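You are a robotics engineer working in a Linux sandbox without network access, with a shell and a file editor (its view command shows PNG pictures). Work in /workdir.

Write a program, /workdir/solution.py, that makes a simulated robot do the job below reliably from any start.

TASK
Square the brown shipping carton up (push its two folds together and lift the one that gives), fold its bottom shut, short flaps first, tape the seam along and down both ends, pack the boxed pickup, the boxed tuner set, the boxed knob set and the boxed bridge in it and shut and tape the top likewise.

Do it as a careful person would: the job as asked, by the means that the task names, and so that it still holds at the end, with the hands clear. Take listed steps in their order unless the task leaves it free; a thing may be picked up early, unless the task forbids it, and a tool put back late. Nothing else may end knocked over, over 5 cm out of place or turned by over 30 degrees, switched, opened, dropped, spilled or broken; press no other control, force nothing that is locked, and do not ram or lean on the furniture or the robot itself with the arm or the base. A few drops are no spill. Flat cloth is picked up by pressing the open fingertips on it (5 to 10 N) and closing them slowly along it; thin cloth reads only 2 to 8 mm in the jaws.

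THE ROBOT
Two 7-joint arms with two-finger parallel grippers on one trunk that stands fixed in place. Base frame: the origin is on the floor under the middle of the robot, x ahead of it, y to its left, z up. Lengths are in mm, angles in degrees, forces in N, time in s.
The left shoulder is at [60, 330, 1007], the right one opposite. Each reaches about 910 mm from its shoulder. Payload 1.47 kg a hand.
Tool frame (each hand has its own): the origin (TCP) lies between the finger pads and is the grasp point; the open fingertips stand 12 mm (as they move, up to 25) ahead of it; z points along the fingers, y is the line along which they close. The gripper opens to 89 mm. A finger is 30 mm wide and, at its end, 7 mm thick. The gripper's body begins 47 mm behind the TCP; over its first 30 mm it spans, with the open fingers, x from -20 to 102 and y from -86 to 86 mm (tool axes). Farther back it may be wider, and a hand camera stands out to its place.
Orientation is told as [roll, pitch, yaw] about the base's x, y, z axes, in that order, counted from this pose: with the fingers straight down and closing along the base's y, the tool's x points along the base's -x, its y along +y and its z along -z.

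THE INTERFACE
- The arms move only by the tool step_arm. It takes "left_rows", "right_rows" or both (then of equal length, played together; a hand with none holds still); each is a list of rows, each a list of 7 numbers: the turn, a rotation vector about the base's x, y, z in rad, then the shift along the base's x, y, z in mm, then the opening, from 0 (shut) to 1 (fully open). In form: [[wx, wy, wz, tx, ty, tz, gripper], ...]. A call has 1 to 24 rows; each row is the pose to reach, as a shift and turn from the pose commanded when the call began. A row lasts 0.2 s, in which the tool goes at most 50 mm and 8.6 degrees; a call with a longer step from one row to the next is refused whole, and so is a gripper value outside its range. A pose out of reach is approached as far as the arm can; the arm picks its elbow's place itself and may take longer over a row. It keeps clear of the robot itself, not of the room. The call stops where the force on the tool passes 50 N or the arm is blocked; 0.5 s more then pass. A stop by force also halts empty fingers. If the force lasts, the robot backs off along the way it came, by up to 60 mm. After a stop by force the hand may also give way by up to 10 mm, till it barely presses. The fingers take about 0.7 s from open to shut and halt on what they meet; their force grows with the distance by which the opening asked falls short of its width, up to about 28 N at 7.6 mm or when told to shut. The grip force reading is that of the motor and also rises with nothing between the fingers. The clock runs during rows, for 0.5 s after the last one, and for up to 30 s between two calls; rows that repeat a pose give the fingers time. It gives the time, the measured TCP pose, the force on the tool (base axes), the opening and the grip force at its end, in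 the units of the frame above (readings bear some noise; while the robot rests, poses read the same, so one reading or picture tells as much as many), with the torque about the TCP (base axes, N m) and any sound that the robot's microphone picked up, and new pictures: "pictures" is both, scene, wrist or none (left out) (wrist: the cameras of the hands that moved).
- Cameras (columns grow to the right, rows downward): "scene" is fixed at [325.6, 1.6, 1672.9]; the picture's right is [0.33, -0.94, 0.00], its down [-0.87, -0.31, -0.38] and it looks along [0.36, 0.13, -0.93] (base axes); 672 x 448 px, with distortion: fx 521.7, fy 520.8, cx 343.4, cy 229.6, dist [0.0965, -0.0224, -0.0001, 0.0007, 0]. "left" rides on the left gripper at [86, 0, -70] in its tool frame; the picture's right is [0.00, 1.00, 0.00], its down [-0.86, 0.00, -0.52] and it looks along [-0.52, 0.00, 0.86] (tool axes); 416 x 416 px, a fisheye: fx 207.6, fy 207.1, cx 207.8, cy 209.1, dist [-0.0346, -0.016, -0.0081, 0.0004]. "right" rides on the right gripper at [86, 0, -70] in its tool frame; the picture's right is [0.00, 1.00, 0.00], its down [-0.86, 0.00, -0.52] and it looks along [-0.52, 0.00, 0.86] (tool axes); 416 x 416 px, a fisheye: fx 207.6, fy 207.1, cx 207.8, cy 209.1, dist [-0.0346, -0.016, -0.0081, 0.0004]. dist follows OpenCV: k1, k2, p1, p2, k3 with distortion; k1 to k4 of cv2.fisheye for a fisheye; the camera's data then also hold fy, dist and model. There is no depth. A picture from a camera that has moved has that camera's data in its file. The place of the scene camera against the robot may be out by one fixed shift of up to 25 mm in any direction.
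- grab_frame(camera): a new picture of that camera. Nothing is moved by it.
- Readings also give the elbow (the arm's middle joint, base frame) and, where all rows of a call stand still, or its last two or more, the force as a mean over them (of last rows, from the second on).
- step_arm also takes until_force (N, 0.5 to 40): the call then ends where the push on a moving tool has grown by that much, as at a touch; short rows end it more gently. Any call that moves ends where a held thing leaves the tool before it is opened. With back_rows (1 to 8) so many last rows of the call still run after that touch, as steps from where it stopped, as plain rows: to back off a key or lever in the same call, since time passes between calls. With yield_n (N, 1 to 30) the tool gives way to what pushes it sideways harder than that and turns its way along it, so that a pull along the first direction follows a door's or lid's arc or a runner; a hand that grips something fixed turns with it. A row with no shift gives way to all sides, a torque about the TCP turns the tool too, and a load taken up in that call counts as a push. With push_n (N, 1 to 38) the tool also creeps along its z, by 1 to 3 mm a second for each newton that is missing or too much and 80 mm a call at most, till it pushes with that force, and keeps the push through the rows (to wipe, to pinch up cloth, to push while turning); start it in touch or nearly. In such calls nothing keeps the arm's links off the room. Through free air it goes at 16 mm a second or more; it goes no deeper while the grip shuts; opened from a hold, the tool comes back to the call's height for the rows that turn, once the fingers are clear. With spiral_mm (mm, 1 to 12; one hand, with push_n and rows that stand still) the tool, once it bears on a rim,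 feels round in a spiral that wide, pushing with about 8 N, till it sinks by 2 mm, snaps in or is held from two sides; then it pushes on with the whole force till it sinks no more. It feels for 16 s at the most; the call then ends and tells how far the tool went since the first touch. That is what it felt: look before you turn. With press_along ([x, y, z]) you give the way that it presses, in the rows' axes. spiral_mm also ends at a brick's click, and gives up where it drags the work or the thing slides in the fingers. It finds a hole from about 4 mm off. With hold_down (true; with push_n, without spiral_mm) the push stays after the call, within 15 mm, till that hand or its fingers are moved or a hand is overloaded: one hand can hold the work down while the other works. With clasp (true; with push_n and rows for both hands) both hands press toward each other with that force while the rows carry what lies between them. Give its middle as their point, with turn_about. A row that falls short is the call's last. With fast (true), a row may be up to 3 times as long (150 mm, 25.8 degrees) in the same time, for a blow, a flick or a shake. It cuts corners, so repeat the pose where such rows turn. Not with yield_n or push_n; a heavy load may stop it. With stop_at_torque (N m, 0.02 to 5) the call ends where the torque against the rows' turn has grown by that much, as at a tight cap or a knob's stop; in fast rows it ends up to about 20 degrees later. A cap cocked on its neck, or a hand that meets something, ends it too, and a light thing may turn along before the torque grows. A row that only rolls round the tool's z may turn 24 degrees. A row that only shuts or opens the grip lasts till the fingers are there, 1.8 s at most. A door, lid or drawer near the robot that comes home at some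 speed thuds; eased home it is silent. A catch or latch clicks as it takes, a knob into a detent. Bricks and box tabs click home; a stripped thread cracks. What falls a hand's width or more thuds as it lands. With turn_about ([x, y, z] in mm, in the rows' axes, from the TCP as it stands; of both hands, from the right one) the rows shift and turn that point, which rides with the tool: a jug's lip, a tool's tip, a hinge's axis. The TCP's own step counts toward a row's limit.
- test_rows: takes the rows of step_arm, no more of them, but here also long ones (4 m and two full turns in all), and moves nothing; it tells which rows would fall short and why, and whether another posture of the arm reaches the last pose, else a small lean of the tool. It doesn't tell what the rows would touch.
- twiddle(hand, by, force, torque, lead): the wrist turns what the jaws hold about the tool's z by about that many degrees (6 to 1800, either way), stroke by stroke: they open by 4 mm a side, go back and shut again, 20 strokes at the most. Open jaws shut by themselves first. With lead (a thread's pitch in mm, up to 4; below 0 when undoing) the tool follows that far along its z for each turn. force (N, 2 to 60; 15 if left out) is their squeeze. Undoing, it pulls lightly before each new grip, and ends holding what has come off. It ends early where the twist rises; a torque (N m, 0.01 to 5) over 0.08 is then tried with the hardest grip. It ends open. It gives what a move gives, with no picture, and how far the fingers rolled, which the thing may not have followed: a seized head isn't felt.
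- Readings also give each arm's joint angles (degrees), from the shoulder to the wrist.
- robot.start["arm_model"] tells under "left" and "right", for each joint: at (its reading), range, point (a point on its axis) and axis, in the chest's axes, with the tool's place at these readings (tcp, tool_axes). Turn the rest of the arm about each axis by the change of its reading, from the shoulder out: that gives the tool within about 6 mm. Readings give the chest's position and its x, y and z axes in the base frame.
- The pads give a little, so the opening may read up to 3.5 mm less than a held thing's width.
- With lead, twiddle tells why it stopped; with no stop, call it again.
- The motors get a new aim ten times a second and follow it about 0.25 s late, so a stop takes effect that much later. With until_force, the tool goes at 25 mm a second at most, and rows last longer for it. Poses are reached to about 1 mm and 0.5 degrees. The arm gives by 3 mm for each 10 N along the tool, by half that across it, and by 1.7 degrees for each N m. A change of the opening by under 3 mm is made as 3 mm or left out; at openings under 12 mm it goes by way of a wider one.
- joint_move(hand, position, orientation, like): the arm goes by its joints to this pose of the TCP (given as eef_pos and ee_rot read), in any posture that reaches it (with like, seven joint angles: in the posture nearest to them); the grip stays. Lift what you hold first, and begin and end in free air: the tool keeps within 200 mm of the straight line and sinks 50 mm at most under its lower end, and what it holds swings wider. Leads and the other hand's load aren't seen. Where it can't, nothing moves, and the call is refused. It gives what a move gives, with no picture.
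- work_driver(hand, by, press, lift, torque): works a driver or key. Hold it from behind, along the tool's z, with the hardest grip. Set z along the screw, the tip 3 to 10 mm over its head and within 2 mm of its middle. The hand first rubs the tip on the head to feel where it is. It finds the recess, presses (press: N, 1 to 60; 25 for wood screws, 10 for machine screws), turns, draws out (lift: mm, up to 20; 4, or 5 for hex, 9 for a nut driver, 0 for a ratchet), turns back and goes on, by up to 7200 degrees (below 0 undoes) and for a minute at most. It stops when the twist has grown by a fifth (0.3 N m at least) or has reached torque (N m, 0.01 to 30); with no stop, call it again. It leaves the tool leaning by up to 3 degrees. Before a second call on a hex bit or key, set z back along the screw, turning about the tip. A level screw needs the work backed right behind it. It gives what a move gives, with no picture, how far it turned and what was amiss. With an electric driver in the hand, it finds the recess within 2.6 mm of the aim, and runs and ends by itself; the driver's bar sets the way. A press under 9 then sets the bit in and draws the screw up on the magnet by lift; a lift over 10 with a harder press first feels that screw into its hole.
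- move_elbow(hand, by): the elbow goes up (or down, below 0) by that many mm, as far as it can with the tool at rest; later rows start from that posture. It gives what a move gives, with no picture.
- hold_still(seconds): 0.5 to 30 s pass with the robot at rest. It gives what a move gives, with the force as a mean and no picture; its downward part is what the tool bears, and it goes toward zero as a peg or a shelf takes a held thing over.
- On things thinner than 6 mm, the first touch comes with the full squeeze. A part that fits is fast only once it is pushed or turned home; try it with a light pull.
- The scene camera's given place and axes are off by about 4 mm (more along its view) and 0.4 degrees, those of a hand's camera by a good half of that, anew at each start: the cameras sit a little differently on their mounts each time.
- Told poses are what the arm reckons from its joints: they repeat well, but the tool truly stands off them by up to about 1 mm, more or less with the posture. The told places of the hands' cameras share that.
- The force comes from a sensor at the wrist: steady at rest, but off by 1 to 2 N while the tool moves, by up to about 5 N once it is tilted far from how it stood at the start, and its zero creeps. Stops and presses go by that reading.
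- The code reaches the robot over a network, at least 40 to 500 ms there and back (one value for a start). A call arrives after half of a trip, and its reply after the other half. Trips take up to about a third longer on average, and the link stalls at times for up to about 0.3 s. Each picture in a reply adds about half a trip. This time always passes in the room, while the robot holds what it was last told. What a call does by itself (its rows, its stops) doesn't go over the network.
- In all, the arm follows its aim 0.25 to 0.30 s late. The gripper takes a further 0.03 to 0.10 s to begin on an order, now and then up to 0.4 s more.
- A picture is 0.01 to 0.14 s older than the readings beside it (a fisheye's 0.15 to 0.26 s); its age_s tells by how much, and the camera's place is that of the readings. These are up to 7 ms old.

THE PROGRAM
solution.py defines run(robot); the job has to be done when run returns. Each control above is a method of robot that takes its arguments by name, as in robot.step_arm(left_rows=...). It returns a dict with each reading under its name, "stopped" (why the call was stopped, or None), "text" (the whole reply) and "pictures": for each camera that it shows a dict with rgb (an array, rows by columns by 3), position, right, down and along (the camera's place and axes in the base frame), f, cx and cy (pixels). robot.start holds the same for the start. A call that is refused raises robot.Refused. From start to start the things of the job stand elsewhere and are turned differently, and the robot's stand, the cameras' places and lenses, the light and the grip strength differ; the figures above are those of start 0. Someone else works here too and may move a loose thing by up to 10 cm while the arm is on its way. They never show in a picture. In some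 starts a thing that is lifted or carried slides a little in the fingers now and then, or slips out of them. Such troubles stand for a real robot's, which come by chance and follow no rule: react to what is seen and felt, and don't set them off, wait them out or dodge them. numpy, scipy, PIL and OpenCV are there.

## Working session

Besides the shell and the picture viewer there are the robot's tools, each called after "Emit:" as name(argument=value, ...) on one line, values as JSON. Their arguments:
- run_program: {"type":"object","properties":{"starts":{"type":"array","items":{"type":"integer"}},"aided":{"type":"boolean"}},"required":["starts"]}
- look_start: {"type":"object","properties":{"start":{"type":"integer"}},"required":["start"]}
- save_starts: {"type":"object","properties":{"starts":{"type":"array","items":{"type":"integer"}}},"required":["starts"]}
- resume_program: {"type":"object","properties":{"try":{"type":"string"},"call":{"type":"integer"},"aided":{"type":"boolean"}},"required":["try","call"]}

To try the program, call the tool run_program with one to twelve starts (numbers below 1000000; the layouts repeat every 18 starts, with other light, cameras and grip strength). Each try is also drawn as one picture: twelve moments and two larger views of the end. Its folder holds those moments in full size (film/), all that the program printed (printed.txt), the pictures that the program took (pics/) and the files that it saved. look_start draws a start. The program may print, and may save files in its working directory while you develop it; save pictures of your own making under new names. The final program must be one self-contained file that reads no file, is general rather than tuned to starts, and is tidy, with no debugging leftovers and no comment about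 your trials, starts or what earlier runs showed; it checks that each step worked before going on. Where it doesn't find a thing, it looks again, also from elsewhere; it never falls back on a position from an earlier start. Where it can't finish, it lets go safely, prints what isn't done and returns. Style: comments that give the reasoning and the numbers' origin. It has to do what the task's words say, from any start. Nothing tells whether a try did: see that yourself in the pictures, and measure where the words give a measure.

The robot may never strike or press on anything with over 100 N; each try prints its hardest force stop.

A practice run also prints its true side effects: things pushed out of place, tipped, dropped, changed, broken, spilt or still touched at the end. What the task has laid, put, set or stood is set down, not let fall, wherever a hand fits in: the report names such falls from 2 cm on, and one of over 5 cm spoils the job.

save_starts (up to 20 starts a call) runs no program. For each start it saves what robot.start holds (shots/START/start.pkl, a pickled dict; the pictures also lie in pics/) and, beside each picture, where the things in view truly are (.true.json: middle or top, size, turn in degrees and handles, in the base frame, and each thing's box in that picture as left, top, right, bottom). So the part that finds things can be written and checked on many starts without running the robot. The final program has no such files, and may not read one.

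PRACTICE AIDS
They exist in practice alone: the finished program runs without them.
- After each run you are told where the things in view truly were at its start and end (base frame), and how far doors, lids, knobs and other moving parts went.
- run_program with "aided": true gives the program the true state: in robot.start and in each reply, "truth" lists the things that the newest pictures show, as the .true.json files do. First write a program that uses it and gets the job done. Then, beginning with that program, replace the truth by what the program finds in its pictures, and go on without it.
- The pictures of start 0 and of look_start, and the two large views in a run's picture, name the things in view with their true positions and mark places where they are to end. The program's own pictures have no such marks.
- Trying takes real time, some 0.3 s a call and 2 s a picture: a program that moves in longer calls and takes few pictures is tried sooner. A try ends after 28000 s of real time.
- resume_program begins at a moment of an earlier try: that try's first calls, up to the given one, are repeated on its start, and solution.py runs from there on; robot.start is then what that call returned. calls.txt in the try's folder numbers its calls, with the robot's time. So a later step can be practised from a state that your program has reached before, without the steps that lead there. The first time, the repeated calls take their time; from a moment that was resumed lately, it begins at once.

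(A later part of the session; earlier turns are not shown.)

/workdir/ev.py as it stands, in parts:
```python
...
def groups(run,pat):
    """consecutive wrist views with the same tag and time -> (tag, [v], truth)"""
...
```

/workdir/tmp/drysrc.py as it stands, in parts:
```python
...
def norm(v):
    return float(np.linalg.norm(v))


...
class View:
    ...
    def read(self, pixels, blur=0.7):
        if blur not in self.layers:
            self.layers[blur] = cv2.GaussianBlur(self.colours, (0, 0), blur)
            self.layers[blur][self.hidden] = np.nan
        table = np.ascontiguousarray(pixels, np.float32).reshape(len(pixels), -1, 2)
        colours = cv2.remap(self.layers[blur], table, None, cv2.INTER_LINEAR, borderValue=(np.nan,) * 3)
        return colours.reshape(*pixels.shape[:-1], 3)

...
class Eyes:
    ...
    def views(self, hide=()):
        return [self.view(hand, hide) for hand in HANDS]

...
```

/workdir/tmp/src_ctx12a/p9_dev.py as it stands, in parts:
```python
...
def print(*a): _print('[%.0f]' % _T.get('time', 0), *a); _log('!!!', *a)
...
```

```bash
cd /workdir && cat > tmp/t53.py <<'EOF'
import sys,glob,re,json,numpy as np
from scipy.spatial.transform import Rotation as Rot
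D=np.diag([-1.,1,-1]); rows=[]
for d in sorted(sum((glob.glob('runs/%s_*'%r) for r in ('044','046','051','053','054')),[])):
    try: V=[json.loads(l) for l in open(d+'/views.jsonl')]; L=open(d+'/moves.txt').read().split('\n')
    except: continue
    for i,l in enumerate(L):
        if ' grasp_box:' in l and ' grasp_box:' in L[i-1] and ' grasp_box:' not in L[i-2]:
            t=float(l.split()[0]); h={'l':'left','r':'right'}[l.split('|')[1][0]]
            v=[v for v in V if v['now']['time']<t and v['cam']==h][-1]
            R=Rot.from_euler('xyz',v['now'][h+'_ee_rot'],degrees=True).as_matrix()@D
            p=np.array(l.split('|')[1].split()[1:4],float)
            bs=[b for b in v['truth'] if b['name'].startswith('boxed')]
            if not bs: continue
            b=min(bs,key=lambda b:np.linalg.norm(np.array(b['centre'])-p))
            w=re.search(r' w(\d+)/(\d+)',l).groups(); w2=re.search(r' w(\d+)/(\d+)',L[i+1]).groups()
            drop=any('left the tool' in m and 'w3' in m or 'thud' in m for m in L[i+1:i+4])
            rows.append((abs(np.degrees(np.arcsin(R[2,1]))),d[5:],b['name'][6:],h[0],round(np.degrees(np.arcsin(R[2,0]))),w,w2,drop))
print(len(rows),'grasps')
for r in sorted(rows)[::-1]:
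    if r[0]>4 or r[-1]: print('across %.0f'%r[0],*r[1:4],'along',r[4],'/'.join(r[5]),'/'.join(r[6]),'DROP'*r[7])
EOF
./py tmp/t53.py
```

```text
139 grasps
across 12 044_start0 tuner set l along 0 52/24 52/24 
across 12 054_start108 tuner set l along 0 52/21 52/22 
across 12 051_start17 tuner set l along -1 52/20 52/21 
across 12 054_start107 tuner set l along 0 51/27 51/27 
across 12 054_start105 knob set r along -3 46/17 46/17 
across 12 053_start8 knob set l along -3 47/22 46/22 
across 12 046_start5 knob set r along -3 47/18 47/19 
across 11 053_start26 knob set l along -3 47/20 47/20 
across 11 053_start41 knob set r along -3 47/24 47/24 
across 11 053_start34 tuner set l along -4 52/22 52/22 
across 11 044_start15 knob set r along -3 46/23 46/22 
across 11 051_start16 tuner set l along -3 52/19 52/18 
across 11 053_start41 bridge r along -5 50/27 50/27 
across 11 053_start34 knob set r along -5 47/17 47/17 
across 11 046_start5 bridge r along -5 50/16 50/16 DROP
across 11 051_start17 bridge r along -5 50/17 50/16 
across 11 051_start16 knob set r along -5 46/16 46/17 
across 11 054_start107 bridge r along -5 49/28 49/27 
across 10 046_start6 tuner set r along 7 51/23 51/22 
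across 10 054_start101 knob set r along 7 46/19 46/19 
across 10 046_start10 tuner set l along 7 52/16 52/16 
across 9 044_start11 knob set r along 8 46/22 46/22 
across 9 054_start102 bridge r along -8 49/17 49/16 
across 9 046_start12 bridge r along -8 50/19 50/18 
across 9 054_start107 knob set l along 8 46/21 40/0 DROP
across 9 054_start107 knob set l along 8 46/21 39/0 DROP
across 9 054_start107 knob set l along 8 46/18 38/0 DROP
across 9 053_start26 bridge r along -8 49/17 49/17 
across 9 053_start8 bridge r along -8 49/21 49/20 
across 9 051_start7 tuner set l along -8 51/20 51/17 
across 9 051_start17 knob set l along 9 46/16 46/16 DROP
across 8 046_start5 tuner set l along -9 51/18 51/18 
across 8 046_start4 tuner set r along -9 51/17 51/16 
across 7 054_start107 knob set l along 9 46/17 46/18 
across 7 053_start22 tuner set r along -10 51/25 51/24 
across 7 046_start1 knob set l along 9 46/26 46/27 
across 6 051_start16 bridge r along 0 48/17 48/16 
across 6 053_start34 bridge r along 0 48/17 48/16 
across 6 053_start6 pickup l along -1 52/22 52/23 
across 6 053_start24 pickup l along -1 52/17 52/16 
across 6 046_start5 bridge r along -2 49/16 49/16 
across 5 051_start3 tuner set l along 1 50/26 50/26 
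across 5 046_start5 bridge r along -2 48/16 42/0 
across 5 051_start7 knob set r along -3 45/16 45/16 
across 5 053_start24 tuner set r along 3 50/16 50/16 
across 5 054_start102 knob set l along -4 45/15 45/14 
across 5 046_start6 tuner set r along 3 50/23 45/0 
across 5 054_start100 tuner set l along 3 50/16 50/16 
across 5 046_start12 knob set l along -3 46/14 46/14 
across 5 054_start101 tuner set l along -11 50/16 50/17 
across 5 044_start11 tuner set l along -11 50/17 50/18 
across 4 051_start3 bridge r along -4 48/23 48/23 
```

```bash
cd /workdir && ls && wc -l src/*.py && cat mka.sh && cat src/p4_run.py
```

```text
__pycache__
arms_gap.py
cam.py
dry.py
dry2.sh
ev.py
ik.py
kin.py
last.sh
lay.py
mk.sh
mka.sh
montage.py
mv.sh
pics
plan.py
py
reach.py
runs
shots
solution.py
src
src_old
start0
sub.py
tab.py
tmp
views.py
    17 src/e1.py
    18 src/e2.py
    15 src/e3.py
    20 src/e4.py
    24 src/e5.py
    15 src/e6.py
    10 src/e7.py
    19 src/e8.py
    29 src/f1.py
    26 src/f2.py
    21 src/f3.py
    39 src/f4.py
    39 src/f5.py
    20 src/f6.py
    14 src/f7.py
    16 src/g1.py
    21 src/g2.py
    21 src/g3.py
    10 src/g4.py
    22 src/g5.py
    17 src/g6.py
    15 src/g7.py
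    34 src/g8.py
    20 src/h1.py
    31 src/i1.py
    19 src/i2.py
   406 src/p0_head.py
    99 src/p1_truth.py
   194 src/p1a_fit.py
   258 src/p1b_find.py
   218 src/p2_plan.py
   575 src/p3_steps.py
   405 src/p4_run.py
    89 src/p9_dev.py
    19 src/x1.py
     6 src/x2.py
    44 src/x3.py
    13 src/x4.py
    29 src/x5.py
   136 src/xlib.py
  3043 total
#!/bin/bash
cd /workdir; ./mk.sh src/p0_head.py src/p1a_fit.py src/p1b_find.py src/p2_plan.py src/p3_steps.py src/p4_run.py "$@"


# ------------------------------------------------------------------ the job

# Places (x, y of the left hand, lean ahead) from which the two cameras together see the whole bench.
VIEWPOINTS = (520, 200, 0), (600, 150, 25), (560, 420, 25), (430, 300, 0)


def viewpoint(x, y, lean):
    return lambda side: Pose(np.array([x, y * side, 1060.0]), turn(Y, -lean) @ leaning(side * Y), 1.0)


def end_view(carton, end, hand):
    """A pose from which a camera sees the tape on an end wall."""
    out = HANDS[hand] * carton.u
    if end > 0:
        return within_reach(hand, Pose(carton.at(125, 0, LID + 60) + 70 * out, leaning(out + carton.e), 1.0))
    return Pose(carton.at(-195, 0, LID + 65), turn(carton.u, -25) @ leaning(out + 0.1 * carton.e), 1.0)


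class Job:
    """The steps in their order. Each is checked by sight, and tried again if it has not worked."""

    def __init__(self, robot):
        self.arms = Arms(robot)
        self.eyes = Eyes(robot, self.arms)
        self.gun = Gun(self.arms, self.eyes)
        self.bench, self.unseen = None, []
        self.flat = self.site = self.carton = None      # where the carton lies, where it is to stand, where it stands
        self.flaps, self.views = OPEN, []               # the last look at the standing carton
        self.levels = {1: FLOOR, -1: FLOOR}             # the top of the stack at each end
        self.grasp = self.seat = None                   # where the box in work was taken, and where it was left
        self.strips = 0                                 # strips laid on this seam without trouble

    def steps(self):
        """(what, how, check) of each step."""
        def shutting(end):
            return [('fold the short %s flaps' % end, self.fold_short, partial(self.creased, ('far', 'near'), 36)),
                    ('fold the long %s flaps' % end, self.fold_long, partial(self.creased, ('left', 'right'), 28)),
                    ('tape the %s' % end, self.tape, self.taped),
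                    ('put the gun back', self.restore_gun, self.gun_at_home)]

        return [('square the carton up', self.square, self.stands), *shutting('bottom'),
                ('turn the carton over', self.turn_over, self.upright),
                *(('pack the ' + name, partial(self.pack, name), partial(self.packed, name)) for name in BOXES),
                *shutting('top')]

    def achieve(self, what, how, check):
        def attempt(action):
            try:
                return action()
            except Trouble as trouble:
                print('Trying to %s: %s.' % (what, trouble))
                self.let_go()
                self.survey()
                return False

        for _ in range(5):
            attempt(how)
            if attempt(check):
                return
        raise Trouble('five tries to %s failed' % what)

    def let_go(self):
        """Set down whatever is held, and take both hands up."""
        arms = self.arms
        for _ in range(3):
            try:
                if arms.clasping:
                    arms.clasping = False
                    lowest = min(hand_outline(pose)[:, 2].min() for pose in arms.aim.values())
                    arms.move(mm=5, until=5, **{h: shifted(pose, min(0, TABLE + 3 - lowest) * Z) for h, pose in arms.aim.items()})
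                    apart = 25 * unit((arms.aim['left'].p - arms.aim['right'].p) * (1, 1, 0))
                    arms.move(mm=6, **{h: shifted(arms.aim[h], side * apart) for h, side in HANDS.items()})
                if arms.holding['right'] == 'gun':
                    self.gun.put_back() if self.gun.seat else self.gun.release()
                for hand in HANDS:
                    if arms.holding[hand]:
                        return_box(arms, hand, self.grasp)
                arms.move(mm=8, **{h: shifted(pose, -25 * pose.R[:, 2]) for h, pose in arms.aim.items() if pose.p[2] < 1000})
                self.rise()
                return
            except Trouble as trouble:
                print('Letting go: %s.' % trouble)

    # Looking

    def rise(self):
        height = (self.carton.c[2] if self.carton else ON_FLAPS) + LONG_RISE + LONG_FLAP + 40
        self.arms.move(**{h: over(h, pose, height) for h, pose in self.arms.aim.items() if pose.p[2] < height - 1})

    def travel(self, pose):
        """Both hands go up over the flaps, and on to `pose(side)`."""
        self.rise()
        try:
            self.arms.move(**{h: self.arms.swing(h, pose(side)) for h, side in HANDS.items()})
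        except FellShort:       # a joint is at its limit, and only another posture gets there
            for hand, side in HANDS.items():
                self.arms.joint_move(hand, pose(side))
            self.arms.both(pose)
        for hand in HANDS:
            self.arms.elbow_up(hand)

    def wake(self):
        first = viewpoint(*VIEWPOINTS[0])
        for hand, side in HANDS.items():
            self.arms.joint_move(hand, first(side))
        self.arms.both(first)
        for hand in HANDS:
            self.eyes.calibrate(hand)
        self.survey()
        self.need(*self.unseen)
        self.gun.home = self.bench.gun

    def survey(self):
        """Find all that lies on the bench, from one viewpoint after another as long as something is missing."""
        views = []
        standing = [self.carton.corners(HALF_LONG, HALF_WIDE, LONG_RISE + LONG_FLAP)] if self.carton else []
        self.unseen = ['gun', *(self.bench.boxes if self.bench else BOXES), *(() if self.carton else ['carton'])]
        for point in VIEWPOINTS:
            self.travel(viewpoint(*point))
            views += self.eyes.views(standing)
            self.bench = self.bench or find_bench(views)
            if self.bench:
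                self.unseen = [name for name in self.unseen if not self.spot(name, views, self.bench.area)]
            if not self.unseen:
                return

    def spot(self, name, views, area, close=False):
        """Look for a thing in an area, and note and tell where it is seen."""
        bench = self.bench
        if name == 'carton':
            seen = find_flat(views, area, self.flat)
            self.flat = seen or self.flat
        elif name == 'gun':
            seen = find_gun(views, area, bench.gun)
            bench.gun = seen or bench.gun
        else:
            # From close up the hand's shade dulls the edges, but there is less to mistake a box for.
            seen = find_box(views, area, name, bench.gun, bench.boxes[name], bool(self.grasp), 0.42 if close else 0.55)
            bench.boxes[name] = seen or bench.boxes[name]
        return seen

    def need(self, *names):
        missing = [name for name in names if name in self.unseen]
        if missing:
            raise Trouble('not to be seen: ' + ', '.join(missing))

    def approach(self, name, last, radius, **stops):
        """Go down to a thing, looking at each stop, since someone may move it. Tells just where it is."""
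        for poses in zip(*stops.values()):
            self.arms.move(**dict(zip(stops, poses)))
            seen = self.spot(name, [self.eyes.view(hand) for hand in stops], around(last, radius), close=True)
            if not seen or seen.off(last) > 12:
                raise Trouble('the %s is no longer where it was' % name)
        return seen

    def look(self, *states):
        """Look at the standing carton from both sides, or else from above; its flaps may be in these states."""
        last = self.carton
        for pose in (lambda side: Pose(last.at(0, 100 * side, 215), leaning(side * last.u, 25), 1.0),
                     viewpoint(*VIEWPOINTS[0])):
            self.travel(pose)
            if self.see(self.eyes.views(), *states):
                return
        raise Trouble('the carton is not to be seen as it should stand')

    def see(self, views, *states):
        found = find_carton(views, self.carton, states)
        if found:
            (self.carton, self.flaps), self.views = found, views
        return bool(found)

    def bends(self, names):
        return [flap_angle(self.views, self.carton, self.flaps, name) for name in names]

    # The carton

    def square(self):
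        arms, self.site = self.arms, None
        for _ in range(5):
            self.need('carton')
            mirror = 1 if self.flat.e[0] > 0 else -1
            flat = Place(*self.flat.c, wrap(self.flat.yaw, 180))
            site = self.bench.taping_place(ON_FLAPS)
            goal = self.bench.squaring_place(flat, mirror, site)
            stop = on_top if goal.off(flat) > 1 else beside_fold
            seen = self.approach('carton', self.flat, 300, **{h: [on_top(flat, side, 85)] for h, side in HANDS.items()})
            flat = Place(*seen.c, wrap(seen.yaw, 180))
            arms.both(lambda side: [stop(flat, side, 85), stop(flat, side, 22)])
            if stop is beside_fold:
                self.site = site
                square_up(arms, flat, mirror, site)
                return
            slide_flat(arms, flat, goal)
            self.survey()
        raise Trouble('it does not slide to where the fingers have room')

    def stands(self):
        if not self.site:
            return False
        self.carton = self.site
        try:
            self.look(OPEN)
        except Trouble:
            self.carton = None
            raise
        return True

    def fold_short(self):
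        if self.carton.c[2] < ON_FLAPS - 1:
            self.shift(self.bench.taping_place(UPRIGHT, self.carton))
        self.look(OPEN, HALF_FOLDED)
        # Over a stack, a flap can go past flat only until its edge comes down on the box.
        deepest = {end: min(125, 94 + math.degrees(math.asin(min(1, (CEILING - level) / SHORT_FLAP))))
                   for end, level in self.levels.items()}
        fold_short_flaps(self.arms, self.carton, dict(zip((1, -1), self.bends(('far', 'near')))), deepest)

    def fold_long(self):
        self.strips = 0
        fold_long_flaps(self.arms, self.carton, self.bends(('left', 'right')))

    def creased(self, names, least):
        self.look(OPEN, HALF_FOLDED, FOLDED)
        return min(self.bends(names)) > least

    def turn_over(self):
        self.look(SHUT)
        turn_over(self.arms, self.carton, self.site)
        self.carton = self.site.raised(UPRIGHT)

    def upright(self):
        if self.carton.c[2] > UPRIGHT + 1:
            return False
        self.look(OPEN)
        return True

    def shift(self, goal):
        if goal is not self.carton:
            self.look(OPEN)
            slide_carton(self.arms, self.carton, goal)
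            self.carton = goal
            self.look(OPEN)

    # The tape

    def ready_gun(self):
        """A gun that has fallen is first laid as the hand needs it."""
        for _ in range(3):
            self.need('gun')
            if self.bench.gun_is_ready(self.carton):
                return
            arms, way = self.arms, self.bench.way_to_gun(self.carton)
            if not way:
                break
            grasp, goal = way
            self.rise()
            self.park('left')
            arms.move(right=arms.swing('right', over('right', grasp, max(CARRY_HEIGHT, arms.aim['right'].p[2]))))
            arms.elbow_up('right')
            arms.move(mm=25, right=[shifted(grasp, -k * grasp.R[:, 2]) for k in (90, 50)])
            self.gun.relay(grasp, self.bench.gun, goal)
            self.survey()
        raise Trouble('the gun lies where the hand cannot take it')

    def fetch_gun(self):
        arms, place = self.arms, self.bench.gun
        above = Pose(place.at(30, 0, 150), leaning(place.e), 0.55)
        arms.move(right=[Pose(above.p + 100 * Z, leaning(place.e - place.u), 0.55), above])
        arms.elbow_up('right')
        place = self.approach('gun', place, 240, right=[above, shifted(gun_grasp(place), 65 * Z)])
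        arms.move(right=shifted(gun_grasp(place), 50 * Z))
        self.gun.take(place)

    def return_gun(self):
        self.gun.put_back()
        if not self.spot('gun', [self.eyes.view('right')], around(self.gun.home, 240)):
            raise Trouble('the gun is not where it was laid')

    def gun_at_home(self):
        gun, home = self.bench.gun, self.gun.home
        return 'gun' not in self.unseen and max(norm(gun.at(*corner) - home.at(*corner)) for corner in ((-100, 0), (100, 80))) < 30

    def restore_gun(self):
        if not self.gun_at_home():
            self.ready_gun()
            self.fetch_gun()
            self.return_gun()

    def tape(self):
        self.ready_gun()
        self.look(FOLDED, SHUT)
        hold_shut(self.arms, self.carton)
        if not self.see(self.eyes.views(), SHUT):
            raise Trouble('the flaps are not shut under the hand')
        self.fetch_gun()
        self.gun.tape(self.carton)
        self.strips += 1
        self.return_gun()

    def taped(self):
        self.look(FOLDED, SHUT)
        carton = self.carton
        if self.flaps is not SHUT or not tape_shows(self.views, carton.at(-100, 0, LID), carton.at(100, 0, LID), carton.u):
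            return False
        hands = min((dict(zip((1, -1), order)) for order in itertools.permutations(HANDS)),
                    key=lambda hands: sum(strain(hand, end_view(carton, end, hand)) for end, hand in hands.items()))
        self.arms.move(**{hand: self.arms.swing(hand, end_view(carton, end, hand)) for end, hand in hands.items()})
        ends = [tape_shows([self.eyes.view(hand)], *(carton.at(end * HALF_LONG, 0, LID - down) for down in (6, 38)), carton.u)
                for end, hand in hands.items()]
        # In the walls' shade the tape can be too faint to see. Two strips laid by feel will do then.
        return all(ends) or self.strips > 1

    # The boxes

    def park(self, hand):
        """A hand makes room for the other, and keeps the carton in view."""
        side = HANDS[hand]
        pose = Pose(self.carton.at(-60, 230 * side, 230), leaning(side * self.carton.u, 20), 1.0)
        if norm(pose.p - self.arms.aim[hand].p) > 30:
            self.arms.move(**{hand: self.arms.swing(hand, pose)})

    def fetch(self, name):
        """Grasp a box and lift it, after making room for the hand if need be. Tells which hand has it."""
        arms, bench = self.arms, self.bench
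        for _ in range(10):
            self.need(name)
            box, way = bench.boxes[name], bench.way_to(name, self.carton)
            if not way:
                goal = bench.packing_place(name, self.carton)
                if not goal:
                    break
                self.shift(goal)
                continue
            hand, pose, pulled = way
            self.park(OTHER[hand])
            arms.move(**{hand: arms.swing(hand, over(hand, pose))})
            seen = self.approach(name, box, 130, **{hand: [over(hand, pose, TABLE + 150), shifted(pose, 33 * Z)]})
            pose = moved_with(pose, box, seen)
            arms.move(**{hand: shifted(pose, 28 * Z)})
            if not pulled:
                self.grasp = pose
                grasp_box(arms, hand, seen, pose)
                return hand
            slide_box(arms, hand, pose, pulled)
            if not self.spot(name, [self.eyes.view(hand)], around(seen, 290)):
                self.survey()
        raise Trouble('no hand gets at it')

    def stow(self, hand, box):
        """Set a held box on its own stack or, if something is in the way there, wherever the flaps will shut over it."""
        arms, own = self.arms, BOXES[box.name][1]
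        for end, lenient in ((own, False), (own, True), (-own, True)):
            level = self.levels[end]
            arms.move(**{hand: arms.swing(hand, over(hand, stack_pose(self.carton, box.size, end, level, 14)))})
            held = arms.pose(hand)
            load = held.p + np.array(list(itertools.product((-HAND_BACK, 45), (-28, 28), (8, 50)))) @ held.R.T
            if not self.see(self.eyes.views([load]), OPEN):
                raise Trouble('the carton is not to be seen')
            level = set_box(arms, hand, box, self.carton, end, level, CEILING - 4 - level - box.size[2] if lenient else 14)
            if level:
                return end, level
        raise Trouble('something in the carton is in its way')

    def pack(self, name):
        hand = self.fetch(name)
        try:
            self.seat = (hand, *self.stow(hand, self.bench.boxes[name]))
        except Dropped as drop:
            if self.carton.gap(drop.where[None], HALF_LONG, HALF_WIDE) < 30:
                self.seat = hand, BOXES[name][1], self.levels[BOXES[name][1]]
            raise

    def packed(self, name):
        """The box shows where it was set, or it was last over the carton and is nowhere on the bench."""
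        if not self.seat:
            return False
        (hand, end, level), box, self.seat = self.seat, self.bench.boxes[name], None
        views = self.eyes.views()
        self.see(views, OPEN)
        pose = stack_pose(self.carton, box.size, end, level, 2)
        x, y, _ = pose.p + (box.size[0] / 2 - HAND_BACK) * pose.R[:, 0]
        guesses = (box.at_place(Place(x, y, level + box.size[2] / 2, bearing(pose.R[:, 0]) + half)) for half in (0, 180))
        if best_of((fit_box([views[hand == 'right']], guess, 15, 15) for guess in guesses), 0.55):
            self.levels[end] = level + box.size[2]
        else:
            self.survey()
            if name not in self.unseen:
                return False
        self.grasp = None
        del self.bench.boxes[name]
        return True


def run(robot):
    job = Job(robot)
    to_do = job.steps()
    try:
        job.wake()
        while to_do:
            job.achieve(*to_do[0])
            del to_do[0]
    except Trouble as trouble:
        print('Stopped: %s. Not done: %s.' % (trouble, '; '.join(step[0] for step in to_do)))
    job.let_go()
```

```bash
cd /workdir && grep -n "GRIP_DEPTH\|def \|^class " src/p3_steps.py src/p2_plan.py
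```

```text
src/p3_steps.py:5:def press(arms, hand, normal, force, free, stiffness, limit=12.0):
src/p3_steps.py:23:def on_top(flat, side, height):
src/p3_steps.py:27:def beside_fold(flat, side, height):
src/p3_steps.py:31:def slide_flat(arms, flat, goal):
src/p3_steps.py:44:def clasp(place, pitch, half):
src/p3_steps.py:46:    def pose(side):
src/p3_steps.py:61:def pitches(back_at, ahead_at):
src/p3_steps.py:67:    def cost(back):
src/p3_steps.py:73:def lying_place(flat, mirror):
src/p3_steps.py:78:def quarter_turn(arms, start, goal, first, last):
src/p3_steps.py:80:    def through(steps, **speed):
src/p3_steps.py:94:def square_up(arms, flat, mirror, goal):
src/p3_steps.py:104:    def folds(opened, tilt, squeeze, sink, long_lean, short_lean, shift):
src/p3_steps.py:114:    def through(stages, **speed):
src/p3_steps.py:117:    def span():
src/p3_steps.py:120:    def push():
src/p3_steps.py:167:def turn_over(arms, carton, goal):
src/p3_steps.py:180:def slide_carton(arms, carton, goal):
src/p3_steps.py:190:def on_flap(carton, out, hinge, rise_, angle, along):
src/p3_steps.py:197:def end_hands(carton):
src/p3_steps.py:202:def fold_short_flaps(arms, carton, starts, deepest):
src/p3_steps.py:211:    def flap(end, angle, along, off=0):
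src/p3_steps.py:218:    def wall(end, off, up=0):
src/p3_steps.py:221:    def aside(end, pose):
src/p3_steps.py:224:    def fold(end):
src/p3_steps.py:246:def fold_long_flaps(arms, carton, starts):
src/p3_steps.py:248:    def edge(side, angle, up):
src/p3_steps.py:252:    def face(side, angle, along, off=0):
src/p3_steps.py:256:    def crease(hand, start):
src/p3_steps.py:264:    def over_short_flaps(height):
src/p3_steps.py:277:def holding_pose(carton, height):
src/p3_steps.py:285:def hold_shut(arms, carton):
src/p3_steps.py:306:def gun_pose(roller, e, pitch):
src/p3_steps.py:313:def gun_grasp(place):
src/p3_steps.py:317:class Gun:
src/p3_steps.py:320:    def __init__(self, arms, eyes):
src/p3_steps.py:326:    def move(self, poses, **speed):
src/p3_steps.py:331:    def check_seat(self, most=math.inf):
src/p3_steps.py:339:    def rolling_up(place):
src/p3_steps.py:347:    def grasp(self, pose):
src/p3_steps.py:358:    def release(self):
src/p3_steps.py:363:    def take(self, place):
src/p3_steps.py:368:    def put_back(self):
src/p3_steps.py:377:    def lift_off(self):
src/p3_steps.py:392:    def relay(self, grasp, start, goal):
src/p3_steps.py:394:        def pose(share, turned, up):
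src/p3_steps.py:398:        def heading(pose):
src/p3_steps.py:406:    def tape(self, carton):
src/p3_steps.py:411:        def roller(along, up, pitch, facing, force):
src/p3_steps.py:421:        def feel(facing, pitch, force):
src/p3_steps.py:429:        def behind(aside, height):
src/p3_steps.py:484:GRIP_DEPTH = 15     # the knuckles of a hand that sets a box on the floor are then level with the hinges
src/p3_steps.py:491:def slide_box(arms, hand, first, last):
src/p3_steps.py:500:def over(hand, pose, height=CARRY_HEIGHT):
src/p3_steps.py:504:def grasp_box(arms, hand, box, grasp):
src/p3_steps.py:517:def return_box(arms, hand, grasp):
src/p3_steps.py:527:def stack_pose(carton, size, end, level, gap):
src/p3_steps.py:537:    point[2] = level + high - GRIP_DEPTH
src/p3_steps.py:542:def entry_pose(seat, level):
src/p3_steps.py:547:def set_box(arms, hand, box, carton, end, level, slack):
src/p2_plan.py:5:def block_outline(place, long, wide):
src/p2_plan.py:11:def gun_outline(gun):
src/p2_plan.py:19:def packing_pose(carton):
src/p2_plan.py:24:def cheapest(places, quick, slow):
src/p2_plan.py:36:class Bench:
src/p2_plan.py:39:    def __init__(self, mat, leaflet):
src/p2_plan.py:46:    def before_leaflet(self, points):
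src/p2_plan.py:50:    def box_outlines(self, but=None):
src/p2_plan.py:53:    def squaring_place(self, flat, mirror, goal):
src/p2_plan.py:57:        def crowding(place):
src/p2_plan.py:69:        def awkwardness(place):
src/p2_plan.py:78:    def standing_places(self, z):
src/p2_plan.py:83:    def taping_place(self, z, now=None):
src/p2_plan.py:87:        def crowding(place):
src/p2_plan.py:96:        def awkwardness(place):
src/p2_plan.py:109:    def packing_place(self, name, carton):
src/p2_plan.py:114:        def cost(place):
src/p2_plan.py:122:    def way_to(self, name, carton):
src/p2_plan.py:129:    def hand_room(self, pose, carton=None, but=None):
src/p2_plan.py:141:    def gun_is_ready(self, carton):
src/p2_plan.py:147:    def way_to_gun(self, carton):
src/p2_plan.py:159:    def tightness(self, *poses):
src/p2_plan.py:163:    def pick(self, box, carton):
src/p2_plan.py:174:            pose = tips(box.at(side * (HAND_BACK - long / 2), 0, high / 2 - GRIP_DEPTH), R, wide / JAWS)
src/p2_plan.py:183:    def pull(self, name, carton):
src/p2_plan.py:215:def find_bench(views):
```

```bash
cd /workdir && sed -n 105,218p src/p2_plan.py && sed -n 478,575p src/p3_steps.py && cat tmp/t53.py
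```

```text
            return 0.3 * total

        return cheapest(self.standing_places(z) + ([now] if now else []), crowding, awkwardness)

    def packing_place(self, name, carton):
        """Where to slide the carton so that a box can be fetched, or None."""
        gun, boxes = gun_outline(self.gun), np.vstack(self.box_outlines())
        box = self.boxes[name].c[None]

        def cost(place):
            return 0.2 * place.off(carton) - min(230, place.gap(box, HALF_LONG, HALF_WIDE))

        free = (place for place in sorted(self.standing_places(UPRIGHT), key=cost)
                if place.gap(gun, HALF_LONG, HALF_WIDE) > 50
                and min(carton.towards(place, k / 5).gap(boxes, HALF_LONG, HALF_WIDE) for k in range(1, 6)) > 8)
        return next((place for place in itertools.islice(free, 0, 200, 20) if self.way_to(name, place)), None)

    def way_to(self, name, carton):
        """(hand, pose, None) to grasp a box, (hand, pose, last pose) to slide it first, or None."""
        grasp = self.pick(self.boxes[name], carton)
        if grasp and grasp[0] > 4:
            return (*grasp[1:], None)
        return self.pull(name, carton)

    def hand_room(self, pose, carton=None, but=None):
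        """How far the hand stays from all but the box, or the gun's handle, that it goes for."""
        points = hand_outline(pose)
        gaps = [Place(*self.gun.at(ROLL[0], -ROLL[1]), self.gun.yaw).gap(points, 52, 55, GUN_HALF),
                self.before_leaflet(points)]
        gaps += [box.gap(points, *box.size / 2) for name, box in self.boxes.items() if name != but]
        if but != 'gun':
            gaps.append(Place(*self.gun.at(42, -14), self.gun.yaw).gap(points, 154, 31, GUN_HALF))
        if carton:
            gaps.append(carton.gap(points, HALF_LONG + 3, HALF_WIDE + 3, LONG_RISE + LONG_FLAP))
        return min(gaps)

    def gun_is_ready(self, carton):
        """Whether the gun lies so that the right hand can roll it up for work."""
        gun = self.gun
        return (abs(wrap(gun.yaw)) < 30 and (carton.c - gun.c) @ carton.u > HALF_WIDE + 100
                and norm(from_shoulder('right', gun.c)[:2]) < 615)

    def way_to_gun(self, carton):
        """(grasp, goal) to bring a gun that isn't ready to the table's right edge, or None."""
        gun, ways = self.gun, []
        # With its camera away from the tip, the hand can't turn it all the way at one go.
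        for (camera, yaw), lean in itertools.product(((1, 5), (-1, 40)), (0, 18, -18, 35, -35)):
            pose = Pose(gun.c + 3 * Z, leaning(camera * gun.e, lean), 0.6)
            room = min(self.hand_room(pose, carton, 'gun'), hand_outline(pose)[9:, 2].min() - TABLE)
            if room > 2 and stretch('right', pose) < 630 and abs(twist('right', pose)) < 150:
                goal = Place(np.clip(self.front + 150, 430, 480), self.area[0][1] + 95, gun.c[2], yaw)
                ways.append(((pose, goal), 10 * camera - abs(lean)))
        return best_of(ways, -math.inf) if (gun.c - carton.c) @ carton.u < 0 else None

    def tightness(self, *poses):
        """A cost for poses of a hand that have less than 15 mm of room."""
        return sum(2 * max(0, 15 - self.hand_room(pose)) for pose in poses)

    def pick(self, box, carton):
        """(room, hand, pose) of the best grasp across the box, or None.

        The hand may lean by 12 degrees at most: more, and the higher finger
        misses the box's side, or the box hangs askew in the carton.
        """
        long, wide, high = box.size
        best = None
        for hand, side, lean in itertools.product(HANDS, (1, -1), (0, 6, 12)):
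            home = -unit(from_shoulder(hand, box.c) * (1, 1, 0))
            R = turn(np.cross(Z, home), lean) @ leaning(side * box.e)
            pose = tips(box.at(side * (HAND_BACK - long / 2), 0, high / 2 - GRIP_DEPTH), R, wide / JAWS)
            pose = Pose(pose.p, R, (wide + 20) / JAWS)
            if stretch(hand, pose) < 634 and abs(twist(hand, pose)) < 165 and stretch(hand, packing_pose(carton)) < 638:
                room = self.hand_room(pose, carton, box.name)
                merit = min(room, 20) - 0.3 * lean - 0.005 * stretch(hand, pose)
                if best is None or merit > best[0]:
                    best = merit, room, hand, pose
        return best and best[1:]

    def pull(self, name, carton):
        """(hand, first pose, last pose) to slide a box to where it can be grasped, or None."""
        box = self.boxes[name]
        long, wide, high = box.size
        others = np.vstack([gun_outline(self.gun), block_outline(carton, 2 * HALF_LONG, 2 * HALF_WIDE),
                            *self.box_outlines(but=name)])
        goals = []
        for far, way in itertools.product(range(30, 211, 30), range(0, 360, 20)):
            goal = Place(*(box.c + far * (turn(Z, way) @ X)), box.yaw)
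            tight = min(box.towards(goal, share).gap(others, long / 2, wide / 2) for share in (0.25, 0.5, 0.75, 1))
            inside = self.front + 50 < goal.c[0] and goal.c[1] < max(box.c[1], self.left + 40)
            grasp = inside and self.pick(box.at_place(goal), carton)
            if grasp and grasp[0] > 6:
                goals.append((0.1 * far - min(grasp[0], 20) + 2 * max(0, 6 - tight), goal))
        for _, goal in sorted(goals, key=lambda g: g[0])[:12]:
            ways = []
            for hand, lean, heading in itertools.product(HANDS, (0, 15, 25, 35, 45), range(-135, 136, 45)):
                home = -unit(from_shoulder(hand, box.c) * (1, 1, 0))
                R = turn(np.cross(Z, home), lean) @ leaning(turn(Z, heading) @ -home)
                poses = [touching(place.at(z=high / 2), Z, R, 0.0) for place in (box, goal)]
                if max(stretch(hand, pose) for pose in poses) < 632:
                    room = min(self.hand_room(pose, carton, name) for pose in poses)
                    # With the hand nearly in line with its forearm, the arm strays from its way.
                    bend = min(22, *(posture(hand, pose)[5] for pose in poses))
                    ways.append((min(room, 25) - 0.2 * lean - 0.02 * abs(heading) + 2 * bend, room, hand, poses))
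            if ways:
                _, room, hand, poses = max(ways, key=lambda w: w[0])
                if room > 5:
                    return (hand, *poses)
        return None


def find_bench(views):
    mat = find_mat(views)
    # Without the leaflet in sight, nothing is planned far beyond the mat.
    return mat and Bench(mat, find_leaflet(views, mat) or Place(*mat.at(MAT_DEEP + 50), 0))
        self.lift_off()
        arms.move(left=behind(60, 80))


# ------------------------------------------------------------------ the boxes

GRIP_DEPTH = 15     # the knuckles of a hand that sets a box on the floor are then level with the hinges
HAND_BACK = 60      # a box's end sticks out this far behind the fingers, just beyond the hand's back
INSIDE_LONG = HALF_LONG - BOARD
CEILING = UPRIGHT + SHORT_RISE - BOARD / 2      # the underside of the shut short flaps
CARRY_HEIGHT = 1000.0


def slide_box(arms, hand, first, last):
    """Press on a box's top and take it along."""
    free = arms.force(hand)
    arms.move(mm=5, **{hand: shifted(first, -2 * Z)})
    press(arms, hand, Z, 6, free, 2.2)
    arms.move(mm=12, **{hand: shifted(arms.aim[hand], last.p - first.p)})
    arms.move(**{hand: [shifted(last, 20 * Z), over(hand, last)]})


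def over(hand, pose, height=CARRY_HEIGHT):
    return within_reach(hand, shifted(pose, (height - pose.p[2]) * Z))


def grasp_box(arms, hand, box, grasp):
    wide = box.size[1]
    if arms.move(mm=5, until=5, **{hand: grasp}):
        raise Trouble('the fingers came down on the ' + box.name)
    arms.grip(hand, (wide - 5.5) / JAWS)        # about 20 N, which spares the thin card
    if abs(arms.width(hand) - wide) > 3.5:
        arms.grip(hand, grasp.grip)
        raise Trouble('the jaws did not find the ' + box.name)
    arms.holding[hand] = box.name
    lifted = Pose(grasp.p, grasp.R)
    arms.move(mm=25, **{hand: [shifted(lifted, 60 * Z), over(hand, lifted)]})


def return_box(arms, hand, grasp):
    """Set a held box down where it was taken."""
    held = Pose(grasp.p, grasp.R)
    arms.move(**{hand: over(hand, arms.aim[hand])})
    arms.move(**{hand: arms.swing(hand, over(hand, held)) + [shifted(held, 40 * Z)]})
    arms.move(mm=5, until=5, **{hand: shifted(held, -3 * Z)})
    arms.holding[hand] = None
    arms.grip(hand, grasp.grip)


def stack_pose(carton, size, end, level, gap):
    """The hand's pose that sets a box on `level`, `gap` from the wall at that end.

    The camera is over the carton's middle. Between the rigid walls the knuckles
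    let the jaws open to 54 mm, and to 57 with the hand 14 degrees askew, which
    the 52 mm pickup needs to come free.
    """
    _, wide, high = size
    skew = 14 if wide > 51 else 0
    point = carton.at(end * (INSIDE_LONG - gap - HAND_BACK * cos(skew) - wide / 2 * sin(skew)))
    point[2] = level + high - GRIP_DEPTH
    R = leaning(turn(Z, skew) @ (-end * carton.e))
    return Pose(tips(point, R, wide / JAWS).p, R)


def entry_pose(seat, level):
    """Over the seat, with the box 12 mm above the open flaps."""
    return shifted(seat, (UPRIGHT + LONG_RISE + LONG_FLAP + 12 - level) * Z)


def set_box(arms, hand, box, carton, end, level, slack):
    """Lower the box until it is borne, at most `slack` over `level`, and let go.

    Tells on what level it rests, or None if it met something higher up and is still held.
    """
    wide = box.size[1]
    clear = stack_pose(carton, box.size, end, level, 14)
    # The two lower boxes leave 10 mm between them only if each lies against its end
    # wall. So each is moved up to the wall, which at worst pushes the carton a little.
    seat = stack_pose(carton, box.size, end, level, -2 if level < FLOOR + 10 else 5)
    arms.move(mm=20, **{hand: entry_pose(clear, level)})
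    if not arms.move(mm=8, until=6, **{hand: shifted(clear, max(FLOOR + 50 - level, 15) * Z)}):
        arms.move(mm=5, **{hand: shifted(seat, max(FLOOR + 46 - level, 12) * Z)})
        arms.move(mm=5, until=6, **{hand: shifted(seat, -12 * Z)})
    short = arms.pose(hand).p[2] - seat.p[2]
    if short > slack:
        arms.move(mm=15, **{hand: entry_pose(arms.aim[hand], level + short)})
        return None
    arms.holding[hand] = None
    arms.grip(hand, (wide + 3.3) / JAWS)
    arms.move(mm=8, **{hand: shifted(arms.aim[hand], 24 * Z)})
    # Once the fingers are over the box they shut, which draws the knuckles in from the flaps.
    arms.grip(hand, min(0.3, (wide - 8) / JAWS))
    if arms.width(hand) > wide - 5:
        arms.holding[hand] = box.name
        raise Trouble('the %s came up with the fingers' % box.name)
    arms.move(mm=20, **{hand: [shifted(arms.aim[hand], -14 * end * carton.e + 20 * Z), over(hand, clear)]})
    # Up to 14 mm come from the box sitting lower in the jaws, not from what it rests on.
    return level + short * (short > 14)
import sys,glob,re,json,numpy as np
from scipy.spatial.transform import Rotation as Rot
D=np.diag([-1.,1,-1]); rows=[]
for d in sorted(sum((glob.glob('runs/%s_*'%r) for r in ('044','046','051','053','054')),[])):
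    try: V=[json.loads(l) for l in open(d+'/views.jsonl')]; L=open(d+'/moves.txt').read().split('\n')
    except: continue
    for i,l in enumerate(L):
        if ' grasp_box:' in l and ' grasp_box:' in L[i-1] and ' grasp_box:' not in L[i-2]:
            t=float(l.split()[0]); h={'l':'left','r':'right'}[l.split('|')[1][0]]
            v=[v for v in V if v['now']['time']<t and v['cam']==h][-1]
            R=Rot.from_euler('xyz',v['now'][h+'_ee_rot'],degrees=True).as_matrix()@D
            p=np.array(l.split('|')[1].split()[1:4],float)
            bs=[b for b in v['truth'] if b['name'].startswith('boxed')]
            if not bs: continue
            b=min(bs,key=lambda b:np.linalg.norm(np.array(b['centre'])-p))
            w=re.search(r' w(\d+)/(\d+)',l).groups(); w2=re.search(r' w(\d+)/(\d+)',L[i+1]).groups()
            drop=any('left the tool' in m and 'w3' in m or 'thud' in m for m in L[i+1:i+4])
            rows.append((abs(np.degrees(np.arcsin(R[2,1]))),d[5:],b['name'][6:],h[0],round(np.degrees(np.arcsin(R[2,0]))),w,w2,drop))
print(len(rows),'grasps')
for r in sorted(rows)[::-1]:
    if r[0]>4 or r[-1]: print('across %.0f'%r[0],*r[1:4],'along',r[4],'/'.join(r[5]),'/'.join(r[6]),'DROP'*r[7])
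```

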